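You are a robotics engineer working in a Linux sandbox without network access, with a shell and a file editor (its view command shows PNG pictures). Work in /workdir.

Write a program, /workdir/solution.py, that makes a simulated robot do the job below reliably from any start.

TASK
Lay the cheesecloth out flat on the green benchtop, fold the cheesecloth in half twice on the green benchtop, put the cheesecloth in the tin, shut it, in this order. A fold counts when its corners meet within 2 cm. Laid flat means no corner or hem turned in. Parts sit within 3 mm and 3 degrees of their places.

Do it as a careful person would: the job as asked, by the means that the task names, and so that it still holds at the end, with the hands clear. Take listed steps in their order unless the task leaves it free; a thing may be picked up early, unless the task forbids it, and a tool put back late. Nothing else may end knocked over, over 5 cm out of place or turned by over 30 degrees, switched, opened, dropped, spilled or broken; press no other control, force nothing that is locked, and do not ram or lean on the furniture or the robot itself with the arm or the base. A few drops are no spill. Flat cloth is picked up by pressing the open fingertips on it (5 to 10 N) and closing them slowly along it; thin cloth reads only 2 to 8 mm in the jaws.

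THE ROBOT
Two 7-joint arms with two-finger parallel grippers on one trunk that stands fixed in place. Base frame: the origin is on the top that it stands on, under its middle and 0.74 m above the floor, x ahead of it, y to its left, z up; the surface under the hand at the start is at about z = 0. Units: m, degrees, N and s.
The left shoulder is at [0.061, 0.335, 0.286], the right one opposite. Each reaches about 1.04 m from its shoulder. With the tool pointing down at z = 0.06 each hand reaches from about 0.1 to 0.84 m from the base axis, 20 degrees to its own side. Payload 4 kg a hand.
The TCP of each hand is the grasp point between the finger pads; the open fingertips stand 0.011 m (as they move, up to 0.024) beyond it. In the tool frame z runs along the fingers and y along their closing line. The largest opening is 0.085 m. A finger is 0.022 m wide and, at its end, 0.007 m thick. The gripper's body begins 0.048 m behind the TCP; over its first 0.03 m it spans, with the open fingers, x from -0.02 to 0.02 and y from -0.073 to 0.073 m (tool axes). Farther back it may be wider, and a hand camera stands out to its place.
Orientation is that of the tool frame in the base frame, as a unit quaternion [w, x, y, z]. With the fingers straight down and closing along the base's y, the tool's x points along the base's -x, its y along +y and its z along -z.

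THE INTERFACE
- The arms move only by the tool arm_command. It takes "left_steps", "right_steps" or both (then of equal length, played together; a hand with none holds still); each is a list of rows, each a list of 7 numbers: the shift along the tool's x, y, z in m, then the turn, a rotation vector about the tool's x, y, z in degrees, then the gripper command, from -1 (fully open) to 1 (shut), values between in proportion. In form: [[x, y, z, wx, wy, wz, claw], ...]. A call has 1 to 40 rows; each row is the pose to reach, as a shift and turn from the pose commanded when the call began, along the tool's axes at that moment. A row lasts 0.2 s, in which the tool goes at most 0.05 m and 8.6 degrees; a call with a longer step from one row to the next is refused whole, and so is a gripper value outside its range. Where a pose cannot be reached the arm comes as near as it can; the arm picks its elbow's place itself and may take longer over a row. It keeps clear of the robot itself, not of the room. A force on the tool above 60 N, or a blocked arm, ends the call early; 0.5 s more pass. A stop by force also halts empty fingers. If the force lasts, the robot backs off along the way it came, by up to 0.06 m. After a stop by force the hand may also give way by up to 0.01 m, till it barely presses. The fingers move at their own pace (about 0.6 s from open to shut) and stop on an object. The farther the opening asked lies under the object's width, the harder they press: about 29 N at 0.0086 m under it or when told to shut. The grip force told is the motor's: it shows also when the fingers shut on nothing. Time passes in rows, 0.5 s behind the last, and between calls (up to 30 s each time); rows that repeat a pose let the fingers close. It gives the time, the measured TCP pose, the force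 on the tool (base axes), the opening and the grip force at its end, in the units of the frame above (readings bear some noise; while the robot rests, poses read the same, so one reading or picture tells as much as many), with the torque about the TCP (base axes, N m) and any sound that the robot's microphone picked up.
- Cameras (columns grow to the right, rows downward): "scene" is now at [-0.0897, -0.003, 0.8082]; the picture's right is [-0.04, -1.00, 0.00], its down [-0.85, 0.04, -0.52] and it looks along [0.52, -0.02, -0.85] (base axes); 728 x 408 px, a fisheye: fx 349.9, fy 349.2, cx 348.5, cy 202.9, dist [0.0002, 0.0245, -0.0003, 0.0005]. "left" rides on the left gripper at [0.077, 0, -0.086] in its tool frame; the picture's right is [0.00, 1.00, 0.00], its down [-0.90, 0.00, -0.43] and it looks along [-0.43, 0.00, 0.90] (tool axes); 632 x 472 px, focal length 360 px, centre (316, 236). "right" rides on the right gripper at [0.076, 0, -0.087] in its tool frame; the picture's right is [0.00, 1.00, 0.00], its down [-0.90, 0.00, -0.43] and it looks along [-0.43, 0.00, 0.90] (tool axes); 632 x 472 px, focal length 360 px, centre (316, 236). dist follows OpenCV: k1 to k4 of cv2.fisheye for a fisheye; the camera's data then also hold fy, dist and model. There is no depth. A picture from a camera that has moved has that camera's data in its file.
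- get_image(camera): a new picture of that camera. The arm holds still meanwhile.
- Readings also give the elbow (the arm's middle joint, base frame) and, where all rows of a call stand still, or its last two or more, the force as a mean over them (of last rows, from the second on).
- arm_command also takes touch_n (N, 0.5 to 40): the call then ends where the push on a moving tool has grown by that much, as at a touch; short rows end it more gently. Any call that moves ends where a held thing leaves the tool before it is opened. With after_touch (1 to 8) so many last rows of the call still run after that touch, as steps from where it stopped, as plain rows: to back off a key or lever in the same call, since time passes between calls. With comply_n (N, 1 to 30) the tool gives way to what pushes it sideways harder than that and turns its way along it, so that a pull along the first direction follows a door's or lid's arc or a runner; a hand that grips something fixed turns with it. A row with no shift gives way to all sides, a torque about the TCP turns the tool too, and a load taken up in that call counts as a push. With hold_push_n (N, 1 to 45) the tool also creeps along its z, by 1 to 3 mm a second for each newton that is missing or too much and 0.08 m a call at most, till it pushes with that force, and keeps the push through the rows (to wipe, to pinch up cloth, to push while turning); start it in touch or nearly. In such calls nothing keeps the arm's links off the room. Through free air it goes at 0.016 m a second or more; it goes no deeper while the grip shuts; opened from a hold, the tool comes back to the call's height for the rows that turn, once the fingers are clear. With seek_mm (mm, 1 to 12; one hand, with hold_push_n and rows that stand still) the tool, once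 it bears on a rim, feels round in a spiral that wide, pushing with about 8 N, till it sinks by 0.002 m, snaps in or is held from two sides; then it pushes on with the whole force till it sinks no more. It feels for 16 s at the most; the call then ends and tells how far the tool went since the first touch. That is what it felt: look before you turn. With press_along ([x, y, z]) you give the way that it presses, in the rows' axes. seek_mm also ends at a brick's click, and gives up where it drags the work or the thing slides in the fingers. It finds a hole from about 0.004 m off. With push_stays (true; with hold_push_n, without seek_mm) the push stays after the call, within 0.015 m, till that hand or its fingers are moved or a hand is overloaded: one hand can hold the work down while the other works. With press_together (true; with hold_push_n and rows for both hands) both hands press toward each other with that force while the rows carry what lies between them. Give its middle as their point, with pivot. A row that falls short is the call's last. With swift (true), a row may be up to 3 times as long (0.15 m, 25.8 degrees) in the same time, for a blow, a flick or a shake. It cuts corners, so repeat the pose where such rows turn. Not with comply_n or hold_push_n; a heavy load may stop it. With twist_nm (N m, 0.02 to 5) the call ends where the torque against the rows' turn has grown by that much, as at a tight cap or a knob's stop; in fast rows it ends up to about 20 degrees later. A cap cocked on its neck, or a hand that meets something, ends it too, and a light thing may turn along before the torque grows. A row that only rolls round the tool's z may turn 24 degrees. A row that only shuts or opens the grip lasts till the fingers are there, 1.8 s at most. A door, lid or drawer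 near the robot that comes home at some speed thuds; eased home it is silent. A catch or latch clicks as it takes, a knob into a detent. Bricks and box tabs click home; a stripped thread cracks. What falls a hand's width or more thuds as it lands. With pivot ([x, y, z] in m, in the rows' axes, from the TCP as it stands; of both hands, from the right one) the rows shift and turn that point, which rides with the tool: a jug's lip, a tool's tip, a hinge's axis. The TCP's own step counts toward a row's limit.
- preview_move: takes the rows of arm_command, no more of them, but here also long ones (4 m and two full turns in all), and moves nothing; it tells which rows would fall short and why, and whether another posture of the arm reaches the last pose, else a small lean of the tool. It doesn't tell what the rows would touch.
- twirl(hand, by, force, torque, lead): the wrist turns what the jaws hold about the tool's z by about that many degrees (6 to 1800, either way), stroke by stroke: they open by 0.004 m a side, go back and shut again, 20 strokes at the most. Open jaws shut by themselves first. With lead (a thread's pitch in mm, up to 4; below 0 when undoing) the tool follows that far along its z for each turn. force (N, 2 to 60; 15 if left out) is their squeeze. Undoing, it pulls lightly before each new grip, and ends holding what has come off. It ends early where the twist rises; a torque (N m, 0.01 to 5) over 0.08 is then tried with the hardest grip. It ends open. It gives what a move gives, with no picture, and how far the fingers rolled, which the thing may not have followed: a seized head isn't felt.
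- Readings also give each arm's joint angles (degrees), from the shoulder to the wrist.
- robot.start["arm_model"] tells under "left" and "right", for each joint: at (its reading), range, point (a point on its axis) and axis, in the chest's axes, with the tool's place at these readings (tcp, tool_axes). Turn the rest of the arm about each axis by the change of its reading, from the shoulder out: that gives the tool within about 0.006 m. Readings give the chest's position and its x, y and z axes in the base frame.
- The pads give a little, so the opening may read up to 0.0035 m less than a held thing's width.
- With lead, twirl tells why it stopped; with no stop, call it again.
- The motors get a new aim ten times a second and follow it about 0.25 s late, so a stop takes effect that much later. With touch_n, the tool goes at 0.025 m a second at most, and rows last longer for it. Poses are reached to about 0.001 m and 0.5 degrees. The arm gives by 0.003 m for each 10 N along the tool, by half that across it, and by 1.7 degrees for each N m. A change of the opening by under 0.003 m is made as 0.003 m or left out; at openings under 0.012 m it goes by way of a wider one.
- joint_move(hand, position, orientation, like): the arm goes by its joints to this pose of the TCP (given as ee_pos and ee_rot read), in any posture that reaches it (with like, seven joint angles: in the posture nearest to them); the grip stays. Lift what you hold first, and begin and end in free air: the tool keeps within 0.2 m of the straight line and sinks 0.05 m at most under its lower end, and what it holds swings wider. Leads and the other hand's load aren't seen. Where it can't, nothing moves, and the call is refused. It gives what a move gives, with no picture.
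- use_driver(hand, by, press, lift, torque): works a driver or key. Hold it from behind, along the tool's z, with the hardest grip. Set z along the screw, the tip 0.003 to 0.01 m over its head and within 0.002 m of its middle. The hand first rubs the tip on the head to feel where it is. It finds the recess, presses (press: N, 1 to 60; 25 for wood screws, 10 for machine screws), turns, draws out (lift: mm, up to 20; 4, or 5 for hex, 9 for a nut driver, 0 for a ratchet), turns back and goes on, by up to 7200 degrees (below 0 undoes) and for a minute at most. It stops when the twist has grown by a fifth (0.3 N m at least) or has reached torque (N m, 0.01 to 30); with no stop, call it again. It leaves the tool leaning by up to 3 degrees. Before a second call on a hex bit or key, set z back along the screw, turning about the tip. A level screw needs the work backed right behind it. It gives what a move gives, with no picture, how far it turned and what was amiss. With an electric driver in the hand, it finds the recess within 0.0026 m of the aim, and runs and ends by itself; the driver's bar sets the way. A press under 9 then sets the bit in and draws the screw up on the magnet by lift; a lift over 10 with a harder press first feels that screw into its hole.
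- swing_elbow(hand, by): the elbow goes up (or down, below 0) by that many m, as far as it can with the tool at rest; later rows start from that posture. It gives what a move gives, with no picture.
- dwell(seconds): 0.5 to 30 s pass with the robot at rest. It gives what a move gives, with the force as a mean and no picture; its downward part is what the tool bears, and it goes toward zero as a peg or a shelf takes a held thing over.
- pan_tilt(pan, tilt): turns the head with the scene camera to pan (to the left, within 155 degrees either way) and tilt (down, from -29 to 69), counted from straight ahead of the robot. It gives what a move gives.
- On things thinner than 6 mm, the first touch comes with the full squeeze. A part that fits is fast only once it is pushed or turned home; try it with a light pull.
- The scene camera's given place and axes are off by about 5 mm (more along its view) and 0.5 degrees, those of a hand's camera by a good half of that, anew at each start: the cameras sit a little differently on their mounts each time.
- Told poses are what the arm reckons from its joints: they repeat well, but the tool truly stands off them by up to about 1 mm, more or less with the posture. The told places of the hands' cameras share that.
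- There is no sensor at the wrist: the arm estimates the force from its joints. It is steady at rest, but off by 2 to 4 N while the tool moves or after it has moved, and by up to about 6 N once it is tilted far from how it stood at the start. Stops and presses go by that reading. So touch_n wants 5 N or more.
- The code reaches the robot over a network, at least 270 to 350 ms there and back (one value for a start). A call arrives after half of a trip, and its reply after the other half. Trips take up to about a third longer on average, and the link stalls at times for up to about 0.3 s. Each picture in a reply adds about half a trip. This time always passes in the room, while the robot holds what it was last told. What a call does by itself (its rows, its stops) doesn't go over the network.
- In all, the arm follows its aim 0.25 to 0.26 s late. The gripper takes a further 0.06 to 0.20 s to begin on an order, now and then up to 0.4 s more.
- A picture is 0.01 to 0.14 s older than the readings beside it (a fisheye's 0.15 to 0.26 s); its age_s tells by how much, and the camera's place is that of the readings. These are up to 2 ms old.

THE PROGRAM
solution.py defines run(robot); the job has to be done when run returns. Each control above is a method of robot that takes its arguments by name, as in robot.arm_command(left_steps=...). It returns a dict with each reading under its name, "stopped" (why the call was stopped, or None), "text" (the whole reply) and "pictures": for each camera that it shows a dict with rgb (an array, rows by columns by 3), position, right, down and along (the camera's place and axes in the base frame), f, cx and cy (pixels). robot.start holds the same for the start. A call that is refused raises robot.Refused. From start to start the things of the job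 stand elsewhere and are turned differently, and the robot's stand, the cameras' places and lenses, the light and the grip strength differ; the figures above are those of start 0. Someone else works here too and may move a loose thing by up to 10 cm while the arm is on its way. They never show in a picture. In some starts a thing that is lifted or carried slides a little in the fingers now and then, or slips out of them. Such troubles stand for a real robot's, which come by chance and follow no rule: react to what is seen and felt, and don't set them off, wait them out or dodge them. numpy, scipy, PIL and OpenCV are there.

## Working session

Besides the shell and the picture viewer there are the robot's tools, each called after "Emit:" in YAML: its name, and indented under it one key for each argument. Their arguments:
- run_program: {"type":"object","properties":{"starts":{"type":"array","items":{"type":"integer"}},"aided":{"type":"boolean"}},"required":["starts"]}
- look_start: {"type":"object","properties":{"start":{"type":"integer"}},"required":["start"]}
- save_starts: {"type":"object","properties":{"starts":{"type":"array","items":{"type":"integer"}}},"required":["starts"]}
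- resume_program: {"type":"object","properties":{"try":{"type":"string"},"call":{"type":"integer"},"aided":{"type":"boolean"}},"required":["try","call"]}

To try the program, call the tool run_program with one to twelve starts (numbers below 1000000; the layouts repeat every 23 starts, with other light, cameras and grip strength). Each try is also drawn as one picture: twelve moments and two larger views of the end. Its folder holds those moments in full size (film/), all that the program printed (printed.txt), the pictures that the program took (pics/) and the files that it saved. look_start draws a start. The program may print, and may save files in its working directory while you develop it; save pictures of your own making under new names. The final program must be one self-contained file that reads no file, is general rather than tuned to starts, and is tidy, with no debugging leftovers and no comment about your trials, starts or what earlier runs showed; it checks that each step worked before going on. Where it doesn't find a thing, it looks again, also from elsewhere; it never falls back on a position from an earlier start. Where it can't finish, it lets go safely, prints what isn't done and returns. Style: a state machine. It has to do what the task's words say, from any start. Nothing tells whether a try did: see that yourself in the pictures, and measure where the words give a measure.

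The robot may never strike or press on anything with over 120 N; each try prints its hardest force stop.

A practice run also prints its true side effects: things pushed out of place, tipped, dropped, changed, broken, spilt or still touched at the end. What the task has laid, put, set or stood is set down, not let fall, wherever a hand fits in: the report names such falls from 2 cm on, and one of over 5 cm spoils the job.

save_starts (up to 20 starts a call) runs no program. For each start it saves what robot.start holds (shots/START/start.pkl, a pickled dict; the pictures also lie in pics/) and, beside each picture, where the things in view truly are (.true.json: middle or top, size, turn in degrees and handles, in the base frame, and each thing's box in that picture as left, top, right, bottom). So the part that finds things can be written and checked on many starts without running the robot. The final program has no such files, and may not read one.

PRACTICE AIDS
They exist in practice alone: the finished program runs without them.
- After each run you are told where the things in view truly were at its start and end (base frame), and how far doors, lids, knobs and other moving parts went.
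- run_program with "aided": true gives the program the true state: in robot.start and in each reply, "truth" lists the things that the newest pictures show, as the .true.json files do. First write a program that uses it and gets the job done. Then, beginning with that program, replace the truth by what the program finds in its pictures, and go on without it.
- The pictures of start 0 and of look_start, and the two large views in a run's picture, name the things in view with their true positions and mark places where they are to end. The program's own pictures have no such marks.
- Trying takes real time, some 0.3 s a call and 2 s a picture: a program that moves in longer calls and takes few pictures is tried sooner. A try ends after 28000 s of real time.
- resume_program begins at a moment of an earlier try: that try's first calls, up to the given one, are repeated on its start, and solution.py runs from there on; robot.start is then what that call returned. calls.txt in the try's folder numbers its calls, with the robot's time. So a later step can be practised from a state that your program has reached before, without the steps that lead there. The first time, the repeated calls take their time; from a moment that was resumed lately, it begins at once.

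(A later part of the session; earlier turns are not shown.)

```bash
cd /workdir; cat src/3_plan.py
```

```text
# ---------------------------------------------------------------- planning

BITE, HEM_MARGIN, SIDE_MARGIN = 0.031, 0.006, 0.015
HEM_DROP, DIAGONAL_DROP = CLOTH - BITE, 0.26
NARROWEST_HOLD, WIDEST_HOLD = 0.22, 0.43
LID_ROOM = 0.035


@dataclass
class Pinch:
    """An open hand on the cloth, and the anchor, where its fingers meet when they are shut.

    At a hem the outer finger starts beside the cloth and ploughs all layers against the inner
    one. With top_only both fingers start on the cloth and gather its top layer alone.
    """
    pose: Pose
    anchor: np.ndarray
    inward: float
    cost: float
    top_only: bool


def pinches_at(hand, anchor, inward, bite=BITE, top_only=False, tilt=3.0):
    """The ways in which a hand can pinch at the anchor, closing along the inward heading.

    The tilt lowers the outer finger, or below 0 the inner one.
    """
    way, gap = direction(inward), bite + HEM_MARGIN
    centre, lean = (anchor, 0 * way) if top_only else (anchor - way * gap / 2, -tilt * way)
    options = [eased(hand, Pose(centre, 0.0, yaw, gap, lean)) for yaw in yaw_choices(hand, centre, inward + 90, 180)]
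    return [Pinch(pose, anchor, inward, cost, top_only) for cost, pose in options]


def strokes_at(hand, edge, outward, reach):
    """The ways to iron up to an edge: a pinch in reverse, whose inner finger pins the cloth."""
    return pinches_at(hand, edge - reach * direction(outward), outward + 180, reach, tilt=-1.5)


def fingers_fit(pinch, eyes):
    """Whether the fingers come down on the benchtop and clear of the tin and the lid."""
    along, across = direction(pinch.inward), leftward(direction(pinch.inward))

    def footprint(half_length, half_width):
        return np.array([pinch.pose.xy + a * half_length * along + b * half_width * across
                         for a, b in ((1, 1), (-1, 1), (-1, -1), (1, -1))])

    half = pinch.pose.gap / 2
    return (depth_inside(eyes.bench, footprint(half + 0.002, 0.003)).min() > 0
            and clearance(footprint(half + 0.028, 0.02 + length(pinch.pose.lean) * 0.0008), eyes.tin.outline()) > 0
            and clearance(footprint(half + 0.015, 0.016), eyes.lid.outline()) > 0)


def leaned_apart(pinches):
    """The pinches with the wrists leaned away from each other as far as they need, and the cost of it all."""
    options = []
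    for angle in (0, 8, 16, 24):
        poses = {}
        for hand, pinch in pinches.items():
            way = direction(pinch.pose.yaw)
            away = pinch.anchor - np.mean([other.anchor for other in pinches.values()], axis=0)
            poses[hand] = pinch.pose.but(lean=np.add(pinch.pose.lean, way * angle * np.sign(way @ away)))
        tight = crowding(poses)
        costs = [tight] + [strain(hand, pose) + length(pose.lean) * 0.015 for hand, pose in poses.items()]
        options.append((costs, {hand: replace(pinches[hand], pose=pose) for hand, pose in poses.items()}))
        if tight == 0:
            break
    return min(options, key=lambda option: total(option[0]))


def total(costs):
    """The cost of several demands together; without end where one of them cannot be met."""
    return sum(cost ** 2 for cost in costs) if max(costs) < 1 else math.inf


def touchdown(drop, run):
    return ((run, drop + 0.05), (run - 0.005, drop + 0.016), (max(run - 0.125, drop - 0.04), drop - 0.034),
            (0.5 * drop, 0.44 * drop), (0.19 * drop, 0.125 * drop), (0.06 * drop, 0.012), (0.0, 0.006))


@dataclass
class Workplace:
    """Where the flat cloth is to lie, the way it is laid, and the run-up that the arms allow."""
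    centre: np.ndarray
    yaw: float
    run_up: float

    def point(self, ahead, left):
        return self.centre + ahead * direction(self.yaw) + left * direction(self.yaw + 90)

    def outline(self):
        return square(self.centre, self.yaw, CLOTH)

    def stages(self, drop=HEM_DROP):
        """Laying cloth that hangs by that drop: how far the hands are from their goal, and how high.

        The free hem touches down on a shallow slope, so that it trails and is not tucked under.
        """
        return touchdown(drop, min(self.run_up, drop + 0.15))

    def holding(self, hand, span, yaw, stage):
        """The cost and the pose of a hand at a stage of the laying, that span from the other hand."""
        back, z = stage
        return eased(hand, Pose(self.point(CLOTH / 2 - BITE - back, SIDE[hand] * span / 2), z, yaw, 0.0), z < 0.1)

    def reach_costs(self):
        """What it costs the arms to hang the cloth up here and to pinch its near and its far corners."""
        costs = []
        for back, z in (self.stages()[0], (CLOTH - 2 * BITE, 0.0), (0.0, 0.0)):
            spots = {hand: self.point(CLOTH / 2 - BITE - back, SIDE[hand] * (CLOTH / 2 - SIDE_MARGIN)) for hand in HANDS}
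            options = {hand: easiest(hand, Pose(spots[hand], z, self.yaw + 90, 0.0), 180, z < 0.1) for hand in HANDS}
            costs += [cost for cost, _ in options.values()] + [crowding({hand: options[hand][1] for hand in HANDS})]
        return costs


def workplaces(eyes):
    """Places for the flat cloth, by the room round them and the ease of reach. The lid may have to make way."""
    roomy = []
    for x, y, yaw in itertools.product(np.arange(0.28, 0.56, 0.015), np.arange(-0.18, 0.19, 0.02), range(-45, 46, 15)):
        place = Workplace(np.array([x, y]), float(yaw), 0.0)
        outline = place.outline()
        edge = ramp(depth_inside(eyes.bench, outline).min(), 0.045, 0.012)
        near_tin = ramp(clearance(outline, eyes.tin.outline()), 0.08, 0.025) if edge < 1 else 1
        if near_tin < 1:
            near_lid = ramp(clearance(outline, eyes.lid.outline()), 0.06, LID_ROOM)
            near_posts = max(ramp(length(place.point(-0.16, SIDE[hand] * 0.16) - SHOULDER[hand][:2]), 0.27, 0.1)
                             for hand in HANDS)
            room = edge ** 2 + near_tin ** 2 + 0.3 * min(near_lid, 1) + 0.02 * near_lid + abs(yaw) / 70 + 8 * y ** 2
            roomy.append((room + near_posts ** 2, room, place))
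    rated = []
    for _, room, place in sorted(roomy, key=lambda entry: entry[0])[:60]:
        for run_up in (0.43, 0.40, 0.37, 0.34):
            option = replace(place, run_up=run_up)
            costs = np.array(option.reach_costs())
            rated.append((room + (costs ** 2).sum() + 10 * ramp(costs.max(), 0.9, 1.9) + 5 * (0.43 - run_up), option))
            if costs[:3].max() < 0.3:
                break
    return [place for _, place in sorted(rated, key=lambda entry: entry[0])]


def tip_pinches(hand, tip, sense, top_only):
    """The ways to pinch a tip. A square one is pinched across the hem that follows (sense 1) or precedes it."""
    turn = sense * max(0.0, 45 - max(0.0, abs(tip.opening - 90) - 10))
    depth = 0.05 if top_only else 0.035 + 0.015 * ramp(tip.opening, 70, 40)
    anchor = tip.xy + depth * direction(tip.inward + 0.42 * turn)
    return pinches_at(hand, anchor, tip.inward + turn, top_only=top_only)


def hem_doubt(cloth, tips, start, end):
    """How unlikely it is that two tips, the end anticlockwise from the start, are the ends of one hem."""
    arc = (end.arc - start.arc) % cloth.girth
    passed = [tip.merit for tip in tips if 0 < (tip.arc - start.arc) % cloth.girth < arc]
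    usual = min(CLOTH, cloth.girth / 4)
    return (2 - start.merit - end.merit + 0.6 * max(passed + [0.0]) + ramp(arc, usual + 0.04, usual + 0.22)
            + ramp(arc / usual, 0.8, 0.25) + ramp(length(end.xy - start.xy), CLOTH + 0.015, CLOTH + 0.07))


def best_hem_grip(cloth, place, eyes, bias, top_only):
    """The two-handed grip on the tips that most likely end one hem: the pinches and the yaws to lay it with.

    bias(start, end) adds to the doubt about two tips, and top_only(tip) tells how to pinch one.
    Laying the cloth turned over leaves the pinched pleats on top, where they can be ironed.
    """
    tips = cloth.tips()[:8]
    light = [top_only(tip) for tip in tips]
    unturned = 0.15 + ramp(cloth.area / CLOTH ** 2, 0.6, 0.95)

    def reachable(hand, k, sense):
        return [pinch for pinch in tip_pinches(hand, tips[k], sense, light[k]) if fingers_fit(pinch, eyes)]

    best = math.inf, None
    for doubt, first, second in sorted((hem_doubt(cloth, tips, tips[a], tips[b]) + bias(tips[a], tips[b]), a, b)
                                       for a, b in itertools.permutations(range(len(tips)), 2)):
        if doubt > best[0]:
            break
        for turned_over in (True, False):
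            left, right = ((first, 1), (second, -1)) if turned_over else ((second, -1), (first, 1))
            for pair in itertools.product(reachable("left", *left), reachable("right", *right)):
                cost, grip = hem_grip(dict(zip(HANDS, pair)), place, turned_over)
                best = min(best, (doubt + cost + (0 if turned_over else unturned), grip), key=lambda option: option[0])
    return best[1]


def hem_grip(pinches, place, turned_over):
    """The cost of lifting and laying the cloth with these pinches, and the grip."""
    apart = pinches["left"].anchor - pinches["right"].anchor
    swing = abs(wrap(heading(apart) - place.yaw - 90))
    if swing > 115 or max(pinch.cost for pinch in pinches.values()) > 1:
        return math.inf, None
    costs, pinches = leaned_apart(pinches)
    inward, span = place.yaw + (0 if turned_over else 180), max(length(apart), NARROWEST_HOLD)
    yaws, hang = {}, {}
    for hand, pinch in pinches.items():
        wanted = pinch.pose.yaw + wrap(inward - pinch.inward)
        middle = easiest_yaw(hand, place.point(0.0, SIDE[hand] * span / 2))
        yaws[hand] = float(np.clip(wanted, middle - 135, middle + 135))
        (high, hang[hand]), (low, _) = (place.holding(hand, span, yaws[hand], place.stages()[k]) for k in (0, -1))
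        costs += [high, low, abs(wanted - yaws[hand]) / 60]
    costs.append(max(crowding({hand: between(pinches[hand].pose, hang[hand], share) for hand in HANDS})
                     for share in (0.25, 0.5, 0.75, 1)))
    return 0.4 * total(costs) + (swing / 180) ** 2, (pinches, yaws)


@dataclass
class Fold:
    """A way to fold: the pinches, the poses where they let go, and where the cloth will then lie."""
    cost: float
    pinches: dict
    goals: dict
    bite: float
    targets: np.ndarray
    across: np.ndarray
    centre: np.ndarray


def fold_grips(lifted, targets, spots, bite, eyes):
    """The cheapest pinches on the hem between the lifted corners, with the poses that lay it on the targets.

    Spots tells for each hand at what share of the hem it pinches. Returns the cost, the pinches and the poses.
    """
    across = unit(targets.mean(axis=0) - lifted.mean(axis=0))
    choices = []
    for hand, share in spots.items():
        anchor, goal = (ends[0] + share * (ends[1] - ends[0]) + sign * bite * across
                        for ends, sign in ((lifted, 1), (targets, -1)))
        choices.append([(hand, pinch, *eased(hand, Pose(goal, 0.0, pinch.pose.yaw, 0.0)))
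                        for pinch in pinches_at(hand, anchor, heading(across), bite) if fingers_fit(pinch, eyes)])
    options = [(math.inf, None, None)]
    for choice in itertools.product(*choices):
        pinches, goals = {hand: pinch for hand, pinch, _, _ in choice}, {hand: goal for hand, _, _, goal in choice}
        costs = [cost for _, pinch, end, _ in choice for cost in (pinch.cost, end)]
        costs += [crowding({hand: pinch.pose for hand, pinch in pinches.items()}), crowding(goals)]
        options.append((total(costs), pinches, goals))
    return min(options, key=lambda option: option[0])


def knob_pose(lid, yaw, lean):
    """The open hand round the knob of a lid, leaning toward its yaw."""
    knob = lid.centre - 0.02 * np.array(lid.slope)
    return Pose(knob - direction(yaw) * 0.019 * math.sin(math.radians(lean)),
                lid.z + 0.005 + abs(lean) * 0.0002 + 0.03 * length(lid.slope), yaw, 0.075, direction(yaw) * lean)


def lid_grip(hand, lid, goal):
    """The cheapest grip that takes the lid to the goal: its cost, its first pose and its last."""
    options = []
    turn = wrap(goal.yaw - lid.yaw, 90)
    for lean in (0, 10, -10, 20, -20):
        for yaw in yaw_choices(hand, lid.centre, lid.yaw, 22.5):
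            start, end = knob_pose(lid, yaw, lean), knob_pose(goal, yaw + turn, lean)
            cost = max(strain(hand, start), strain(hand, end)) + abs(lean) * 0.025 + 2 * abs(direction(yaw) @ lid.slope)
            options.append((cost + abs(yaw - easiest_yaw(hand, lid.centre)) / 2000, start, end))
        if min(option[0] for option in options) < 0.25:
            break
    return min(options, key=lambda option: option[0])


def lid_move(eyes, keep_clear, to_hand=None):
    """A hand and a near, free spot for the lid, which to_hand must reach if it is given. None if there is none."""
    def reach(hand, lid):
        return easiest(hand, knob_pose(lid, 0.0, 0), 60)[0]

    posts = [square(foot, 0.0, 0.1) for foot in (np.zeros(2), *(SHOULDER[hand][:2] for hand in HANDS))]
    along, across = eyes.bench[1] - eyes.bench[0], eyes.bench[3] - eyes.bench[0]
    spots = []
    for a, b in itertools.product(*(np.arange(LID / 2 - 0.015, length(way) - LID / 2 + 0.02, 0.015)
                                    for way in (along, across))):
        spot = Box(eyes.bench[0] + a * unit(along) + b * unit(across), heading(along), LID, LID_PLATE)
        cramp = max(ramp(depth_inside(eyes.bench, spot.outline()).min(), 0.02, -0.025),
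                    *(ramp(clearance(spot.outline(), other), 0.05, 0.01)
                      for other in (eyes.tin.outline(), *posts, *keep_clear)))
        remote = ramp(length(spot.centre - SHOULDER[to_hand][:2]), 0.56, 0.8) if to_hand else 0.0
        spots += [(cramp ** 2 + remote + length(spot.centre - eyes.lid.centre), spot)] if cramp < 1 else []
    taking, options = {hand: reach(hand, eyes.lid) for hand in HANDS}, []
    for (cost, spot), hand in itertools.product(sorted(spots, key=lambda entry: entry[0]), HANDS):
        if taking[hand] < 1 and all(cost < option[0] for option in options):
            effort = total([taking[hand], reach(hand, spot), reach(to_hand or hand, spot)])
            options += [(cost + 2 * effort, hand, spot)] if effort < math.inf else []
    return min(options, key=lambda option: option[0])[1:] if options else None
```

```bash
cd /workdir; cat src/4_job.py
```

```text
# ---------------------------------------------------------------- the job

FLAT, HALF = (0.338, 0.368), (0.16, 0.192)
EMPTY = 0.0006
STEPS = ("lay the cloth flat", "fold it once", "fold it again", "put it in the tin", "shut the tin")


class Job:
    """The state machine: each state is a method that returns the next one, or None at the end."""

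    VISITS = {"survey": 6, "make_room": 6, "inspect": 24, "spread": 12, "unfold": 5, "iron": 8, "fold_once": 3, "fold_again": 3,
              "stow": 2, "check_tin": 12, "take_out": 5, "bring_lid": 16, "shut": 10, "check_lid": 10, "finish": 2}

    def __init__(self, robot):
        self.robot = robot
        self.arms = Arms(robot)
        self.eyes = Eyes(robot, self.arms)
        self.dice = np.random.default_rng(0)
        self.visits = Counter()
        self.done = 0
        self.folds = []
        self.place = self.cloth = self.corners = self.expected = self.open_corner = None
        self.flaws, self.ironings = [], 0
        self.last_held, self.held_a_hem = None, False
        self.best_area, self.stalls = 0.0, 0

    def run(self):
        state = self.survey
        while state:
            name = state.__name__
            self.visits[name] += 1
            try:
                if self.visits[name] > self.VISITS[name]:
                    raise Stuck(f"'{name}' was tried too often")
                state = state()
            except (Setback, self.robot.Refused) as trouble:
                print(f"{name}: {trouble}")
                self.let_go()
                state = self.after(trouble)
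            except Stuck as trouble:
                self.let_go()
                print(f"Stopped, as {trouble}. Not done: {', '.join(STEPS[self.done:])}.")
                return

    def after(self, trouble):
        """The state that looks at things anew after a setback."""
        if isinstance(trouble, Lost) or (self.place is None and self.done < 4):
            return self.survey
        return self.bring_lid if self.done >= 4 else self.inspect

    # ------------------------------------------------------------ states

    def survey(self):
        eyes = self.eyes
        eyes.survey()
        if self.done >= 4:
            return self.bring_lid
        self.place, self.cloth = None, eyes.search_cloth()
        if eyes.hand is None:
            eyes.calibrate()
        eyes.tin, _ = eyes.measure(eyes.tin, False, eyes.hand)
        return self.make_room

    def make_room(self):
        """Choose where to spread the cloth, and move the lid aside if it lies there."""
        eyes = self.eyes
        heap = [bounding_rectangle(self.cloth.outline)] if self.cloth else []
        for place in workplaces(eyes)[::2]:
            free = clearance(place.outline(), eyes.lid.outline()) > LID_ROOM
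            move = None if free else lid_move(eyes, [square(place.centre, place.yaw, CLOTH + 2 * LID_ROOM), *heap])
            if free or move:
                if move:
                    self.move_lid(*move, heap)
                self.place = place
                self.expected = (self.cloth.centre, place.yaw) if self.cloth else None
                return self.inspect
        raise Stuck("there is no room to lay the cloth flat")

    def inspect(self):
        """Look at the cloth and choose the step that its shape calls for."""
        cloth = self.cloth = self.look_at_cloth()
        if cloth is None:
            return self.check_tin
        shapes = ((FLAT, FLAT, self.fold_once), (FLAT, HALF, self.fold_again), (HALF, HALF, self.stow))
        for count, (long_side, short_side, state) in enumerate(shapes[:len(self.folds) + 1]):
            self.corners = cloth.shaped(long_side, short_side)
            if self.corners is None or depth_inside(self.eyes.bench, self.corners).min() < 0:
                continue
            self.folds = self.folds[:count]
            self.flaws = cloth.flaws(self.corners)
            if not self.flaws:
                self.done, self.best_area = count + 1, 0.0
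                return state
            if self.ironings < 2:
                return self.iron
        packet = len(self.folds) == 2 and cloth.area < 0.4 * CLOTH ** 2
        self.open_corner = sum(self.folds) if packet else None
        self.folds, self.done = [], 0
        return self.unfold if packet else self.spread

    def unfold(self):
        """A packet that has turned out badly is opened by the top one of its loose corners."""
        tip = max(self.cloth.tips(), key=lambda tip: tip.xy @ self.open_corner)
        options = [(pinch.cost, hand, pinch) for hand in HANDS for pinch in tip_pinches(hand, tip, 0, True)
                   if pinch.cost < 1 and fingers_fit(pinch, self.eyes)]
        if not options:
            return self.spread
        self.expected, self.last_held = (self.place.centre, self.place.yaw), None
        self.pull_out(*min(options, key=lambda option: option[0])[1:])
        return self.inspect

    def spread(self):
        """Hang the cloth up by two tips and lay it down; tips that were hidden come out that way.

        Chance has the more say in the choice of tips the longer the cloth has not come out any wider.
        """
        self.stalls = 0 if self.cloth.area > self.best_area + 0.008 else self.stalls + 1
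        self.best_area, self.ironings = max(self.best_area, self.cloth.area), 0
        layered = 0.36 < self.cloth.area / CLOTH ** 2 < 0.62

        def was_held(tip):
            return self.last_held is not None and np.linalg.norm(self.last_held - tip.xy, axis=1).min() < 0.07

        def bias(start, end):
            known = (-1.0 if self.held_a_hem else 1.5) if was_held(start) and was_held(end) else 0.0
            return known + 0.1 * min(self.stalls, 4) * self.dice.standard_normal()

        def top_only(tip):
            if was_held(tip):
                return layered and self.held_a_hem
            return layered and self.stalls > 0 and 65 < tip.opening < 130 and self.dice.random() < 0.7

        grip = best_hem_grip(self.cloth, self.place, self.eyes, bias, top_only)
        self.expected, self.last_held, self.held_a_hem = (self.place.centre, self.place.yaw), None, False
        if grip is None or self.stalls % 6 == 5:
            self.pull_out(*self.single_pinch())
        else:
            self.pinch(grip[0])
            self.lay(grip[1])
        return self.inspect

    def iron(self):
        """Stroke turned corners and hems outward."""
        self.ironings += 1
        for edge, outward in self.flaws:
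            options = [(stroke.cost + length(edge - SHOULDER[hand][:2]), hand, stroke) for hand in HANDS
                       for stroke in strokes_at(hand, edge, outward, 0.072) if stroke.cost < 1 and fingers_fit(stroke, self.eyes)]
            if options:
                _, hand, stroke = min(options, key=lambda option: option[0])
                self.approach({hand: stroke.pose.but(xy=stroke.anchor, gap=0.0)})
                self.stroke({hand: stroke})
        return self.inspect

    def fold_once(self):
        """Both hands carry the far hem over to the near one."""
        far = int(np.argmax([-leftward(unit(b - a)) @ direction(self.place.yaw) for a, b in sides(self.corners)]))
        return self.fold([self.fold_option(far, dict(zip(hands, (F1_SPOT, 1 - F1_SPOT))), F1_BITE)
                          for hands in (HANDS, HANDS[::-1])], F1_HEIGHT, F1_REST, F1_SWEEP)

    def fold_again(self):
        """One hand carries a short side over to the other."""
        return self.fold([self.fold_option(k, {hand: F2_SPOT if (b - a) @ self.folds[0] < 0 else 1 - F2_SPOT}, F2_BITE)
                          for k, (a, b) in enumerate(sides(self.corners)) if length(b - a) < 0.75 * CLOTH
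                          for hand in HANDS], F2_HEIGHT, F2_REST, F2_SWEEP)

    def stow(self):
        """Hang the packet up by a corner and draw it down into the tin, along the tin's diagonal."""
        eyes, arms, hand = self.eyes, self.arms, self.eyes.hand
        centre = self.corners.mean(axis=0)
        corner = max(self.corners, key=lambda point: STOW_SIGN * (point - centre) @ sum(self.folds))
        inward, half, bite = heading(centre - corner), CLOTH / 2 / math.sqrt(2), STOW_BITE
        options = []
        for pinch, k in itertools.product(pinches_at(hand, corner + bite * direction(inward), inward, bite, tilt=STOW_TILT), range(4)):
            way = eyes.tin.yaw + 45 + 90 * k
            turn = wrap(way + STOW_TURN - inward)
            path = [eased(hand, Pose(eyes.tin.centre + ahead * direction(way), z, pinch.pose.yaw + turn, 0.0), z < 0.1)
                    for ahead, z in ((0.01 - half, 0.30), (0.01 - half, 0.23), (0.05 - half, 0.16), (0.0, 0.087),
                                     (half - bite - 0.01, 0.03), (half - bite + 0.005, 0.014))]
            cost = pinch.cost ** 2 + max(cost for cost, _ in path) ** 2 + abs(turn) / 1000
            options.append((cost, pinch, [pose for _, pose in path], direction(way)))
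        _, pinch, path, way = min(options, key=lambda option: option[0])
        self.pinch({hand: pinch})
        held = arms.pose[hand].but(lean=(0.0, 0.0))
        self.carry(Leg({hand: held.shifted(0.04 * direction(inward), z=0.15)}, 0.02),
                   Leg({hand: eased(hand, held.shifted(0.1 * direction(inward), z=0.30), False)[1]}, 0.02),
                   Leg({hand: path[0]}, 0.025, arc=True), Leg({hand: path[0]}, rows=3))
        self.carry(*(Leg({hand: pose}, 0.015) for pose in path[1:]))
        self.release([hand], STOW_SWEEP * way, 0.07)
        return self.check_tin

    def check_tin(self):
        """See whether the folded cloth lies inside the tin."""
        eyes = self.eyes
        eyes.tin, view = eyes.measure(eyes.tin, False, eyes.hand)
        self.cloth = find_cloth_in_tin(view, eyes.tin)
        outside = eyes.cloth_in(view, eyes.tin.centre, 0.22, 0.001)
        if self.cloth is None or outside is not None:
            self.expected = None
            return self.inspect
        if len(self.folds) == 2 and self.cloth.area > 0.8 * CLOTH ** 2 / 4:
            self.done = 4
            return self.bring_lid
        return self.take_out

    def take_out(self):
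        """The cloth lies in the tin, but not folded: back onto the benchtop with it."""
        self.folds, self.done, self.best_area = [], 0, 0.0
        hand, tin = self.eyes.hand, self.eyes.tin
        anchor = tin.centre + (self.cloth.centre - tin.centre) * min(1.0, 0.06 / length(self.cloth.centre - tin.centre))
        self.expected = self.place.centre, self.place.yaw
        self.pull_out(hand, min(pinches_at(hand, anchor, tin.yaw, top_only=True), key=lambda pinch: pinch.cost))
        return self.inspect

    def bring_lid(self):
        """Get the lid onto the benchtop within reach of the hand at the tin."""
        eyes = self.eyes
        on_tin = clearance(eyes.lid.outline(), eyes.tin.outline()) < 0.005
        effort = max(lid_grip(eyes.hand, eyes.lid, self.seat())[0], viewpoint(eyes.hand, eyes.lid.centre, LID_PLATE + 0.42, eyes.lid.yaw, 90.0)[0])
        if not on_tin and effort < 0.5 + 0.05 * self.visits["bring_lid"]:
            return self.shut
        move = lid_move(eyes, [], eyes.hand)
        if move is None:
            raise Stuck("the lid is out of reach")
        self.move_lid(*move, [])
        return self.check_tin if on_tin else self.bring_lid

    def shut(self):
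        """Measure the tin and the lid with the same camera, and lower the one into the other."""
        eyes, hand = self.eyes, self.eyes.hand
        eyes.tin, _ = eyes.measure(eyes.tin, False, hand)
        eyes.lid, _ = eyes.measure(eyes.lid, True, hand)
        if lid_grip(hand, eyes.lid, self.seat())[0] > 1.5:
            return self.bring_lid
        self.carry_lid(hand, self.seat(), TIN_RIM + 0.01)
        return self.check_lid

    def check_lid(self):
        """See whether the lid sits level, low and square in the tin."""
        eyes, seat = self.eyes, self.seat()
        lid = eyes.lid = eyes.measure(eyes.lid, True, eyes.hand)[0]
        if (length(lid.centre - seat.centre) > 0.008 or abs(wrap(lid.yaw - seat.yaw, 90)) > 3
                or lid.z > seat.z + 0.0035 or lid.tilt() > 1.2):
            raise Setback("the lid does not sit in the tin")
        self.done = 5
        return self.finish

    def finish(self):
        with suppress(Setback):
            self.arms.travel({hand: rest_pose(hand) for hand in HANDS})
        print("Done: the cloth is folded twice and lies in the shut tin.")

    # ------------------------------------------------------------ handling the cloth

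    def look_at_cloth(self):
        """The cloth as a hand camera sees it from above, or None where it is not on the benchtop."""
        eyes, cloth = self.eyes, None
        for attempt in range(4):
            if self.expected is None:
                cloth = eyes.search_cloth()
                if cloth is None:
                    return None
                self.expected = cloth.centre, self.place.yaw
            centre, yaw = self.expected
            height = (0.6, 0.5, 0.42)[len(self.folds)] if attempt == 0 else 0.62
            view = eyes.look_down(centre, height, yaw, 180.0)
            if eyes.boxes_moved(view):
                raise Lost("the tin or the lid has moved")
            cloth = eyes.cloth_in(view, centre, 0.36, 0.001)
            if cloth and (cloth.whole or attempt >= 2):
                return cloth
            if cloth:
                a, b, c, _ = bounding_rectangle(cloth.outline)
                self.expected = (a + c) / 2, heading(min(b - a, c - b, key=length))
            else:
                self.expected = None
        return cloth

    def approach(self, poses):
        """Bring these hands over their poses, and the other one out of the way."""
        idle = {hand: rest_pose(hand) for hand in HANDS if hand not in poses}
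        self.arms.travel({**idle, **{hand: pose.but(z=0.065) for hand, pose in poses.items()}})

    def pinch(self, pinches):
        """Press the open fingers on the cloth, close them along it, and make sure that they hold it."""
        arms = self.arms
        self.approach({hand: pinch.pose for hand, pinch in pinches.items()})
        arms.move({hand: pinch.pose.but(z=0.006) for hand, pinch in pinches.items()}, touch=14)
        if max(arms.pose[hand].z for hand in pinches) > 0.035:
            raise Setback("the fingers met something above the cloth")
        push = 5 if any(pinch.top_only for pinch in pinches.values()) else PUSH
        arms.send([arms.all(pinches)] * 4, hold_push_n=push)
        arms.send([{hand: arms.pose[hand].shifted((pinch.anchor - pinch.pose.xy) * share, gap=pinch.pose.gap * (1 - share))
                    for hand, pinch in pinches.items()} for share in (*np.linspace(0, 1, CLOSE_ROWS + 1)[1:], 1.0)], hold_push_n=push)
        arms.lift(pinches, 0.02)
        if min(map(arms.opening, pinches)) < EMPTY:
            raise Setback("the fingers closed on nothing")

    def carry(self, *legs):
        """Move with a load, which must stay in the fingers."""
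        hands = {hand for leg in legs for hand in leg.poses}
        if not self.arms.move(*legs, watch=True) or min(map(self.arms.opening, hands)) < EMPTY:
            raise Setback("the load slipped out of the fingers")

    def release(self, hands, sweep, height=0.04):
        """Open the fingers and tip the pleat that they held outward."""
        opened = self.arms.all(hands, gap=0.03)
        swept = {hand: pose.shifted(sweep) for hand, pose in opened.items()}
        self.arms.move(Leg(opened, rows=2), Leg(swept, 0.008), {hand: pose.but(z=height) for hand, pose in swept.items()})

    def put_down(self, hands, outward, bite, sweep, reach):
        """Let go of a hem that reaches outward from the fingers by the bite, and iron it."""
        strokes = {}
        for hand in hands:
            pose = self.arms.pose[hand]
            options = strokes_at(hand, pose.xy + (bite + 0.2 * sweep) * outward, heading(outward), reach)
            stroke = min(options, key=lambda option: abs(option.pose.yaw - pose.yaw))
            if reach and abs(stroke.pose.yaw - pose.yaw) < 45 and stroke.cost < 1 and fingers_fit(stroke, self.eyes):
                strokes[hand] = stroke
        self.release(hands, sweep * outward)
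        if strokes:
            self.stroke(strokes)

    def stroke(self, strokes):
        """Press the shut fingers on the cloth and open them so that only the outer one moves."""
        arms = self.arms
        shut = {hand: stroke.pose.but(xy=stroke.anchor, gap=0.0) for hand, stroke in strokes.items()}
        arms.move(Leg({hand: pose.but(z=0.04) for hand, pose in shut.items()}, rows=3),
                  Leg({hand: pose.but(z=0.007) for hand, pose in shut.items()}, 0.015))
        arms.send([arms.all(strokes)] * 4, hold_push_n=8)
        arms.send([{hand: arms.pose[hand].shifted((stroke.pose.xy - stroke.anchor) * share, gap=stroke.pose.gap * share,
                                                  z=arms.pose[hand].z - retreat(stroke.pose.gap * share))
                    for hand, stroke in strokes.items()} for share in (*np.linspace(0.125, 1, 8), 1.0)], hold_push_n=8)
        arms.lift(strokes, 0.04)

    def lay(self, yaws):
        """Hang the cloth up, draw it taut between the hands, and lay it down away from the robot."""
        arms, place = self.arms, self.place

        def poses(span, stage):
            return {hand: place.holding(hand, span, yaws[hand], stage)[1] for hand in HANDS}

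        def held_span():
            return length(arms.pose["left"].xy - arms.pose["right"].xy)

        top = place.stages()[0]
        room = min(clearance(place.outline(), box.outline()) for box in (self.eyes.tin, self.eyes.lid))
        widest = next((span for span in np.arange(min(WIDEST_HOLD, CLOTH + 2 * room - 0.06), CLOTH, -0.02)
                       if all(place.holding(hand, span, yaws[hand], top)[0] < 0.8 for hand in HANDS)), CLOTH)
        self.carry(Leg(arms.all(z=0.1), 0.025))
        if held_span() < NARROWEST_HOLD:
            apart = unit(arms.pose["left"].xy - arms.pose["right"].xy) * (NARROWEST_HOLD - held_span()) / 2
            if not arms.move(Leg({hand: arms.pose[hand].shifted(SIDE[hand] * apart) for hand in HANDS}, 0.004), touch=8):
                self.open_and_rise(["right"], 0.04, 0.03)
                arms.travel({"right": rest_pose("right")})
                return self.trail("left")
        self.carry(Leg(poses(np.clip(held_span() - 0.008, NARROWEST_HOLD, widest), top), 0.03))
        span = widest if arms.move(Leg(poses(widest, top), 0.004), touch=6) else held_span() - 0.006
        a_hem = span < CLOTH - 0.005
        self.carry(*(Leg(poses(span, stage), 0.025 if stage[0] else 0.01)
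                     for stage in place.stages(HEM_DROP if a_hem else DIAGONAL_DROP)))
        self.last_held = np.array([arms.pose[hand].xy for hand in HANDS])
        self.put_down(HANDS, direction(place.yaw), BITE, LAY_SWEEP, LAY_REACH if a_hem else 0)

    def single_pinch(self):
        """A hand and a good tip for it alone, or else the middle of the cloth."""
        options = [(pinch.cost - tip.merit + 0.2 * self.dice.standard_normal(), hand, pinch) for tip in self.cloth.tips()
                   for hand in HANDS for pinch in tip_pinches(hand, tip, 0, self.stalls % 2 == 1)]
        options += [(pinch.cost + 2, hand, pinch) for hand in HANDS for inward in (0, 90)
                    for pinch in pinches_at(hand, self.cloth.centre, inward, top_only=True)]
        options = [option for option in options if option[2].cost < 1.2 and fingers_fit(option[2], self.eyes)]
        if not options:
            raise Stuck("the cloth is out of reach")
        return min(options, key=lambda option: option[0])[1:]

    def pull_out(self, hand, pinch):
        """Hang the cloth up by one point and trail it slantwise over the workplace."""
        self.pinch({hand: pinch})
        self.trail(hand)

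    def trail(self, hand):
        middle = easiest_yaw(hand, self.place.centre)
        yaw = float(np.clip(self.arms.pose[hand].yaw, middle - 90, middle + 90))
        path = [eased(hand, Pose(self.place.point(ahead, SIDE[hand] * left), z, yaw, 0.0), z < 0.1)[1]
                for ahead, left, z in ((-0.13, -0.15, 0.40), (0.0, 0.0, 0.2), (0.1, 0.13, 0.04), (0.12, 0.15, 0.008))]
        self.carry(Leg({hand: eased(hand, self.arms.pose[hand].but(z=0.3, lean=(0.0, 0.0)), False)[1]}, 0.03),
                   Leg({hand: path[0]}, 0.03, arc=True), *(Leg({hand: pose}, 0.025) for pose in path[1:]))
        self.release([hand], 0.02 * direction(self.place.yaw))

    def fold_option(self, side, spots, bite):
        """The fold that carries that side of the cloth over to the opposite one."""
        lifted, targets = self.corners[[side, (side + 1) % 4]], self.corners[[(side + 3) % 4, (side + 2) % 4]]
        return Fold(*fold_grips(lifted, targets, spots, bite, self.eyes), bite, targets,
                    across=unit(targets.mean(axis=0) - lifted.mean(axis=0)),
                    centre=0.25 * lifted.mean(axis=0) + 0.75 * targets.mean(axis=0))

    def fold(self, options, height, rest, sweep):
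        """Carry the pinched hem over in a low arc, and let it go at the height of the layers under it."""
        fold = min(options, key=lambda option: option.cost)
        if fold.cost == math.inf:
            self.folds, self.done = [], 0
            return self.spread
        self.pinch(fold.pinches)
        self.folds.append(fold.across)
        self.expected, self.ironings = (fold.centre, heading(fold.across)), 0
        self.last_held, self.held_a_hem = fold.targets, len(self.folds) == 1
        start = self.arms.all(fold.pinches)
        goals = {hand: goal.shifted((fold.bite - (F1_AIM if len(self.folds) == 1 else fold.bite)) * fold.across) for hand, goal in fold.goals.items()}
        self.carry(*(Leg({hand: between(start[hand], goals[hand], share).but(z=z) for hand in start}, step)
                     for share, z, step in ((0.03, 0.02, 0.01), (0.2, 0.7 * height, 0.02), (0.5, height, 0.02),
                                            (0.8, 0.6 * height, 0.02), (0.97, rest + 0.014, 0.02), (1.0, rest, 0.007))))
        self.release(fold.pinches, sweep * fold.across)
        return self.inspect

    # ------------------------------------------------------------ handling the lid

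    def seat(self):
        """The lid as it lies in the shut tin."""
        return replace(self.eyes.tin, size=LID, z=TIN_RIM + LID_PLATE - LID_PLUG, slope=(0.0, 0.0))

    def move_lid(self, hand, spot, obstacles):
        """Put the lid on a free spot, carrying it no higher than the things on the way demand."""
        eyes = self.eyes
        eyes.lid, _ = eyes.measure(eyes.lid, True, hand)
        _, start, end = lid_grip(hand, eyes.lid, spot)
        way = [between(start, end, share, SHOULDER[hand][:2]) for share in np.linspace(0, 1, 15)]
        free = all(clearance(square(pose.xy, eyes.lid.yaw + pose.yaw - start.yaw, LID), other) > 0.005
                   for pose in way for other in (eyes.tin.outline(), *obstacles))
        self.carry_lid(hand, spot, 0.015 if free else 0.075)

    def carry_lid(self, hand, goal, height):
        """Take the lid by its knob, carry it with its underside at that height, and set it down at the goal."""
        arms, eyes = self.arms, self.eyes
        _, start, end = lid_grip(hand, eyes.lid, goal)
        arms.travel({hand: start.but(z=start.z + 0.042)})
        if not arms.move({hand: start}, touch=14):
            raise Setback("the fingers met something at the knob")
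        arms.move(Leg({hand: start.but(gap=KNOB + 0.01)}), Leg({hand: start.but(gap=0.0)}, rows=2))
        if abs(arms.opening(hand) - KNOB) > 0.004:
            raise Setback("the knob is not between the fingers")
        start, end = start.but(gap=0.0), end.but(gap=0.0)
        above = max(end.z - goal.z + LID_PLATE + height, start.z + 0.012)
        try:
            self.carry(Leg({hand: start.but(z=above)}, 0.015), Leg({hand: end.but(z=above)}, 0.025, arc=True),
                       Leg({hand: end.but(z=min(above, end.z + 0.014))}, 0.015, rows=3))
        except Setback:
            eyes.lid = replace(eyes.lid, centre=arms.pose[hand].xy, yaw=eyes.lid.yaw + arms.pose[hand].yaw - start.yaw)
            raise
        eyes.lid = goal
        arms.move(Leg({hand: end.but(z=end.z - 0.001)}, 0.003), touch=20)
        self.open_and_rise([hand], 0.075, 0.1)

    # ------------------------------------------------------------ letting go

    def open_and_rise(self, hands, gap, by):
        self.arms.move(Leg(self.arms.all(hands, gap=gap), rows=2), within=1.0)
        self.arms.lift(hands, by)

    def let_go(self):
        """Lower whatever the hands hold until it rests, open them and lift them clear."""
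        arms = self.arms
        try:
            for hand in HANDS:
                if arms.gap[hand] == 0 and arms.opening(hand) > EMPTY and arms.pose[hand].z > 0.015:
                    arms.move({hand: arms.pose[hand].but(z=min(arms.pose[hand].z, 0.12))}, within=1.0)
                    arms.move({hand: arms.pose[hand].but(z=0.012)}, touch=14, within=1.0)
            for hand in HANDS:
                if arms.pose[hand].z < 0.13 or arms.gap[hand] == 0:
                    self.open_and_rise([hand], max(arms.gap[hand], arms.opening(hand) + 0.03), max(0.0, 0.13 - arms.pose[hand].z))
        except (Setback, self.robot.Refused) as trouble:
            print(f"letting go: {trouble}")


LAY_SWEEP, LAY_REACH, PUSH, CLOSE_ROWS = 0.02, 0.062, 14, 4
F1_SPOT, F1_BITE, F1_HEIGHT, F1_REST, F1_SWEEP, F1_AIM = 0.045, 0.022, 0.10, 0.010, 0.03, 0.016
F2_SPOT, F2_BITE, F2_HEIGHT, F2_REST, F2_SWEEP = 0.5, 0.034, 0.06, 0.011, 0.04
STOW_SIGN, STOW_BITE, STOW_TURN, STOW_SWEEP, STOW_TILT = 1, 0.05, 180, 0.0, 7


def run(robot):
    Job(robot).run()
```

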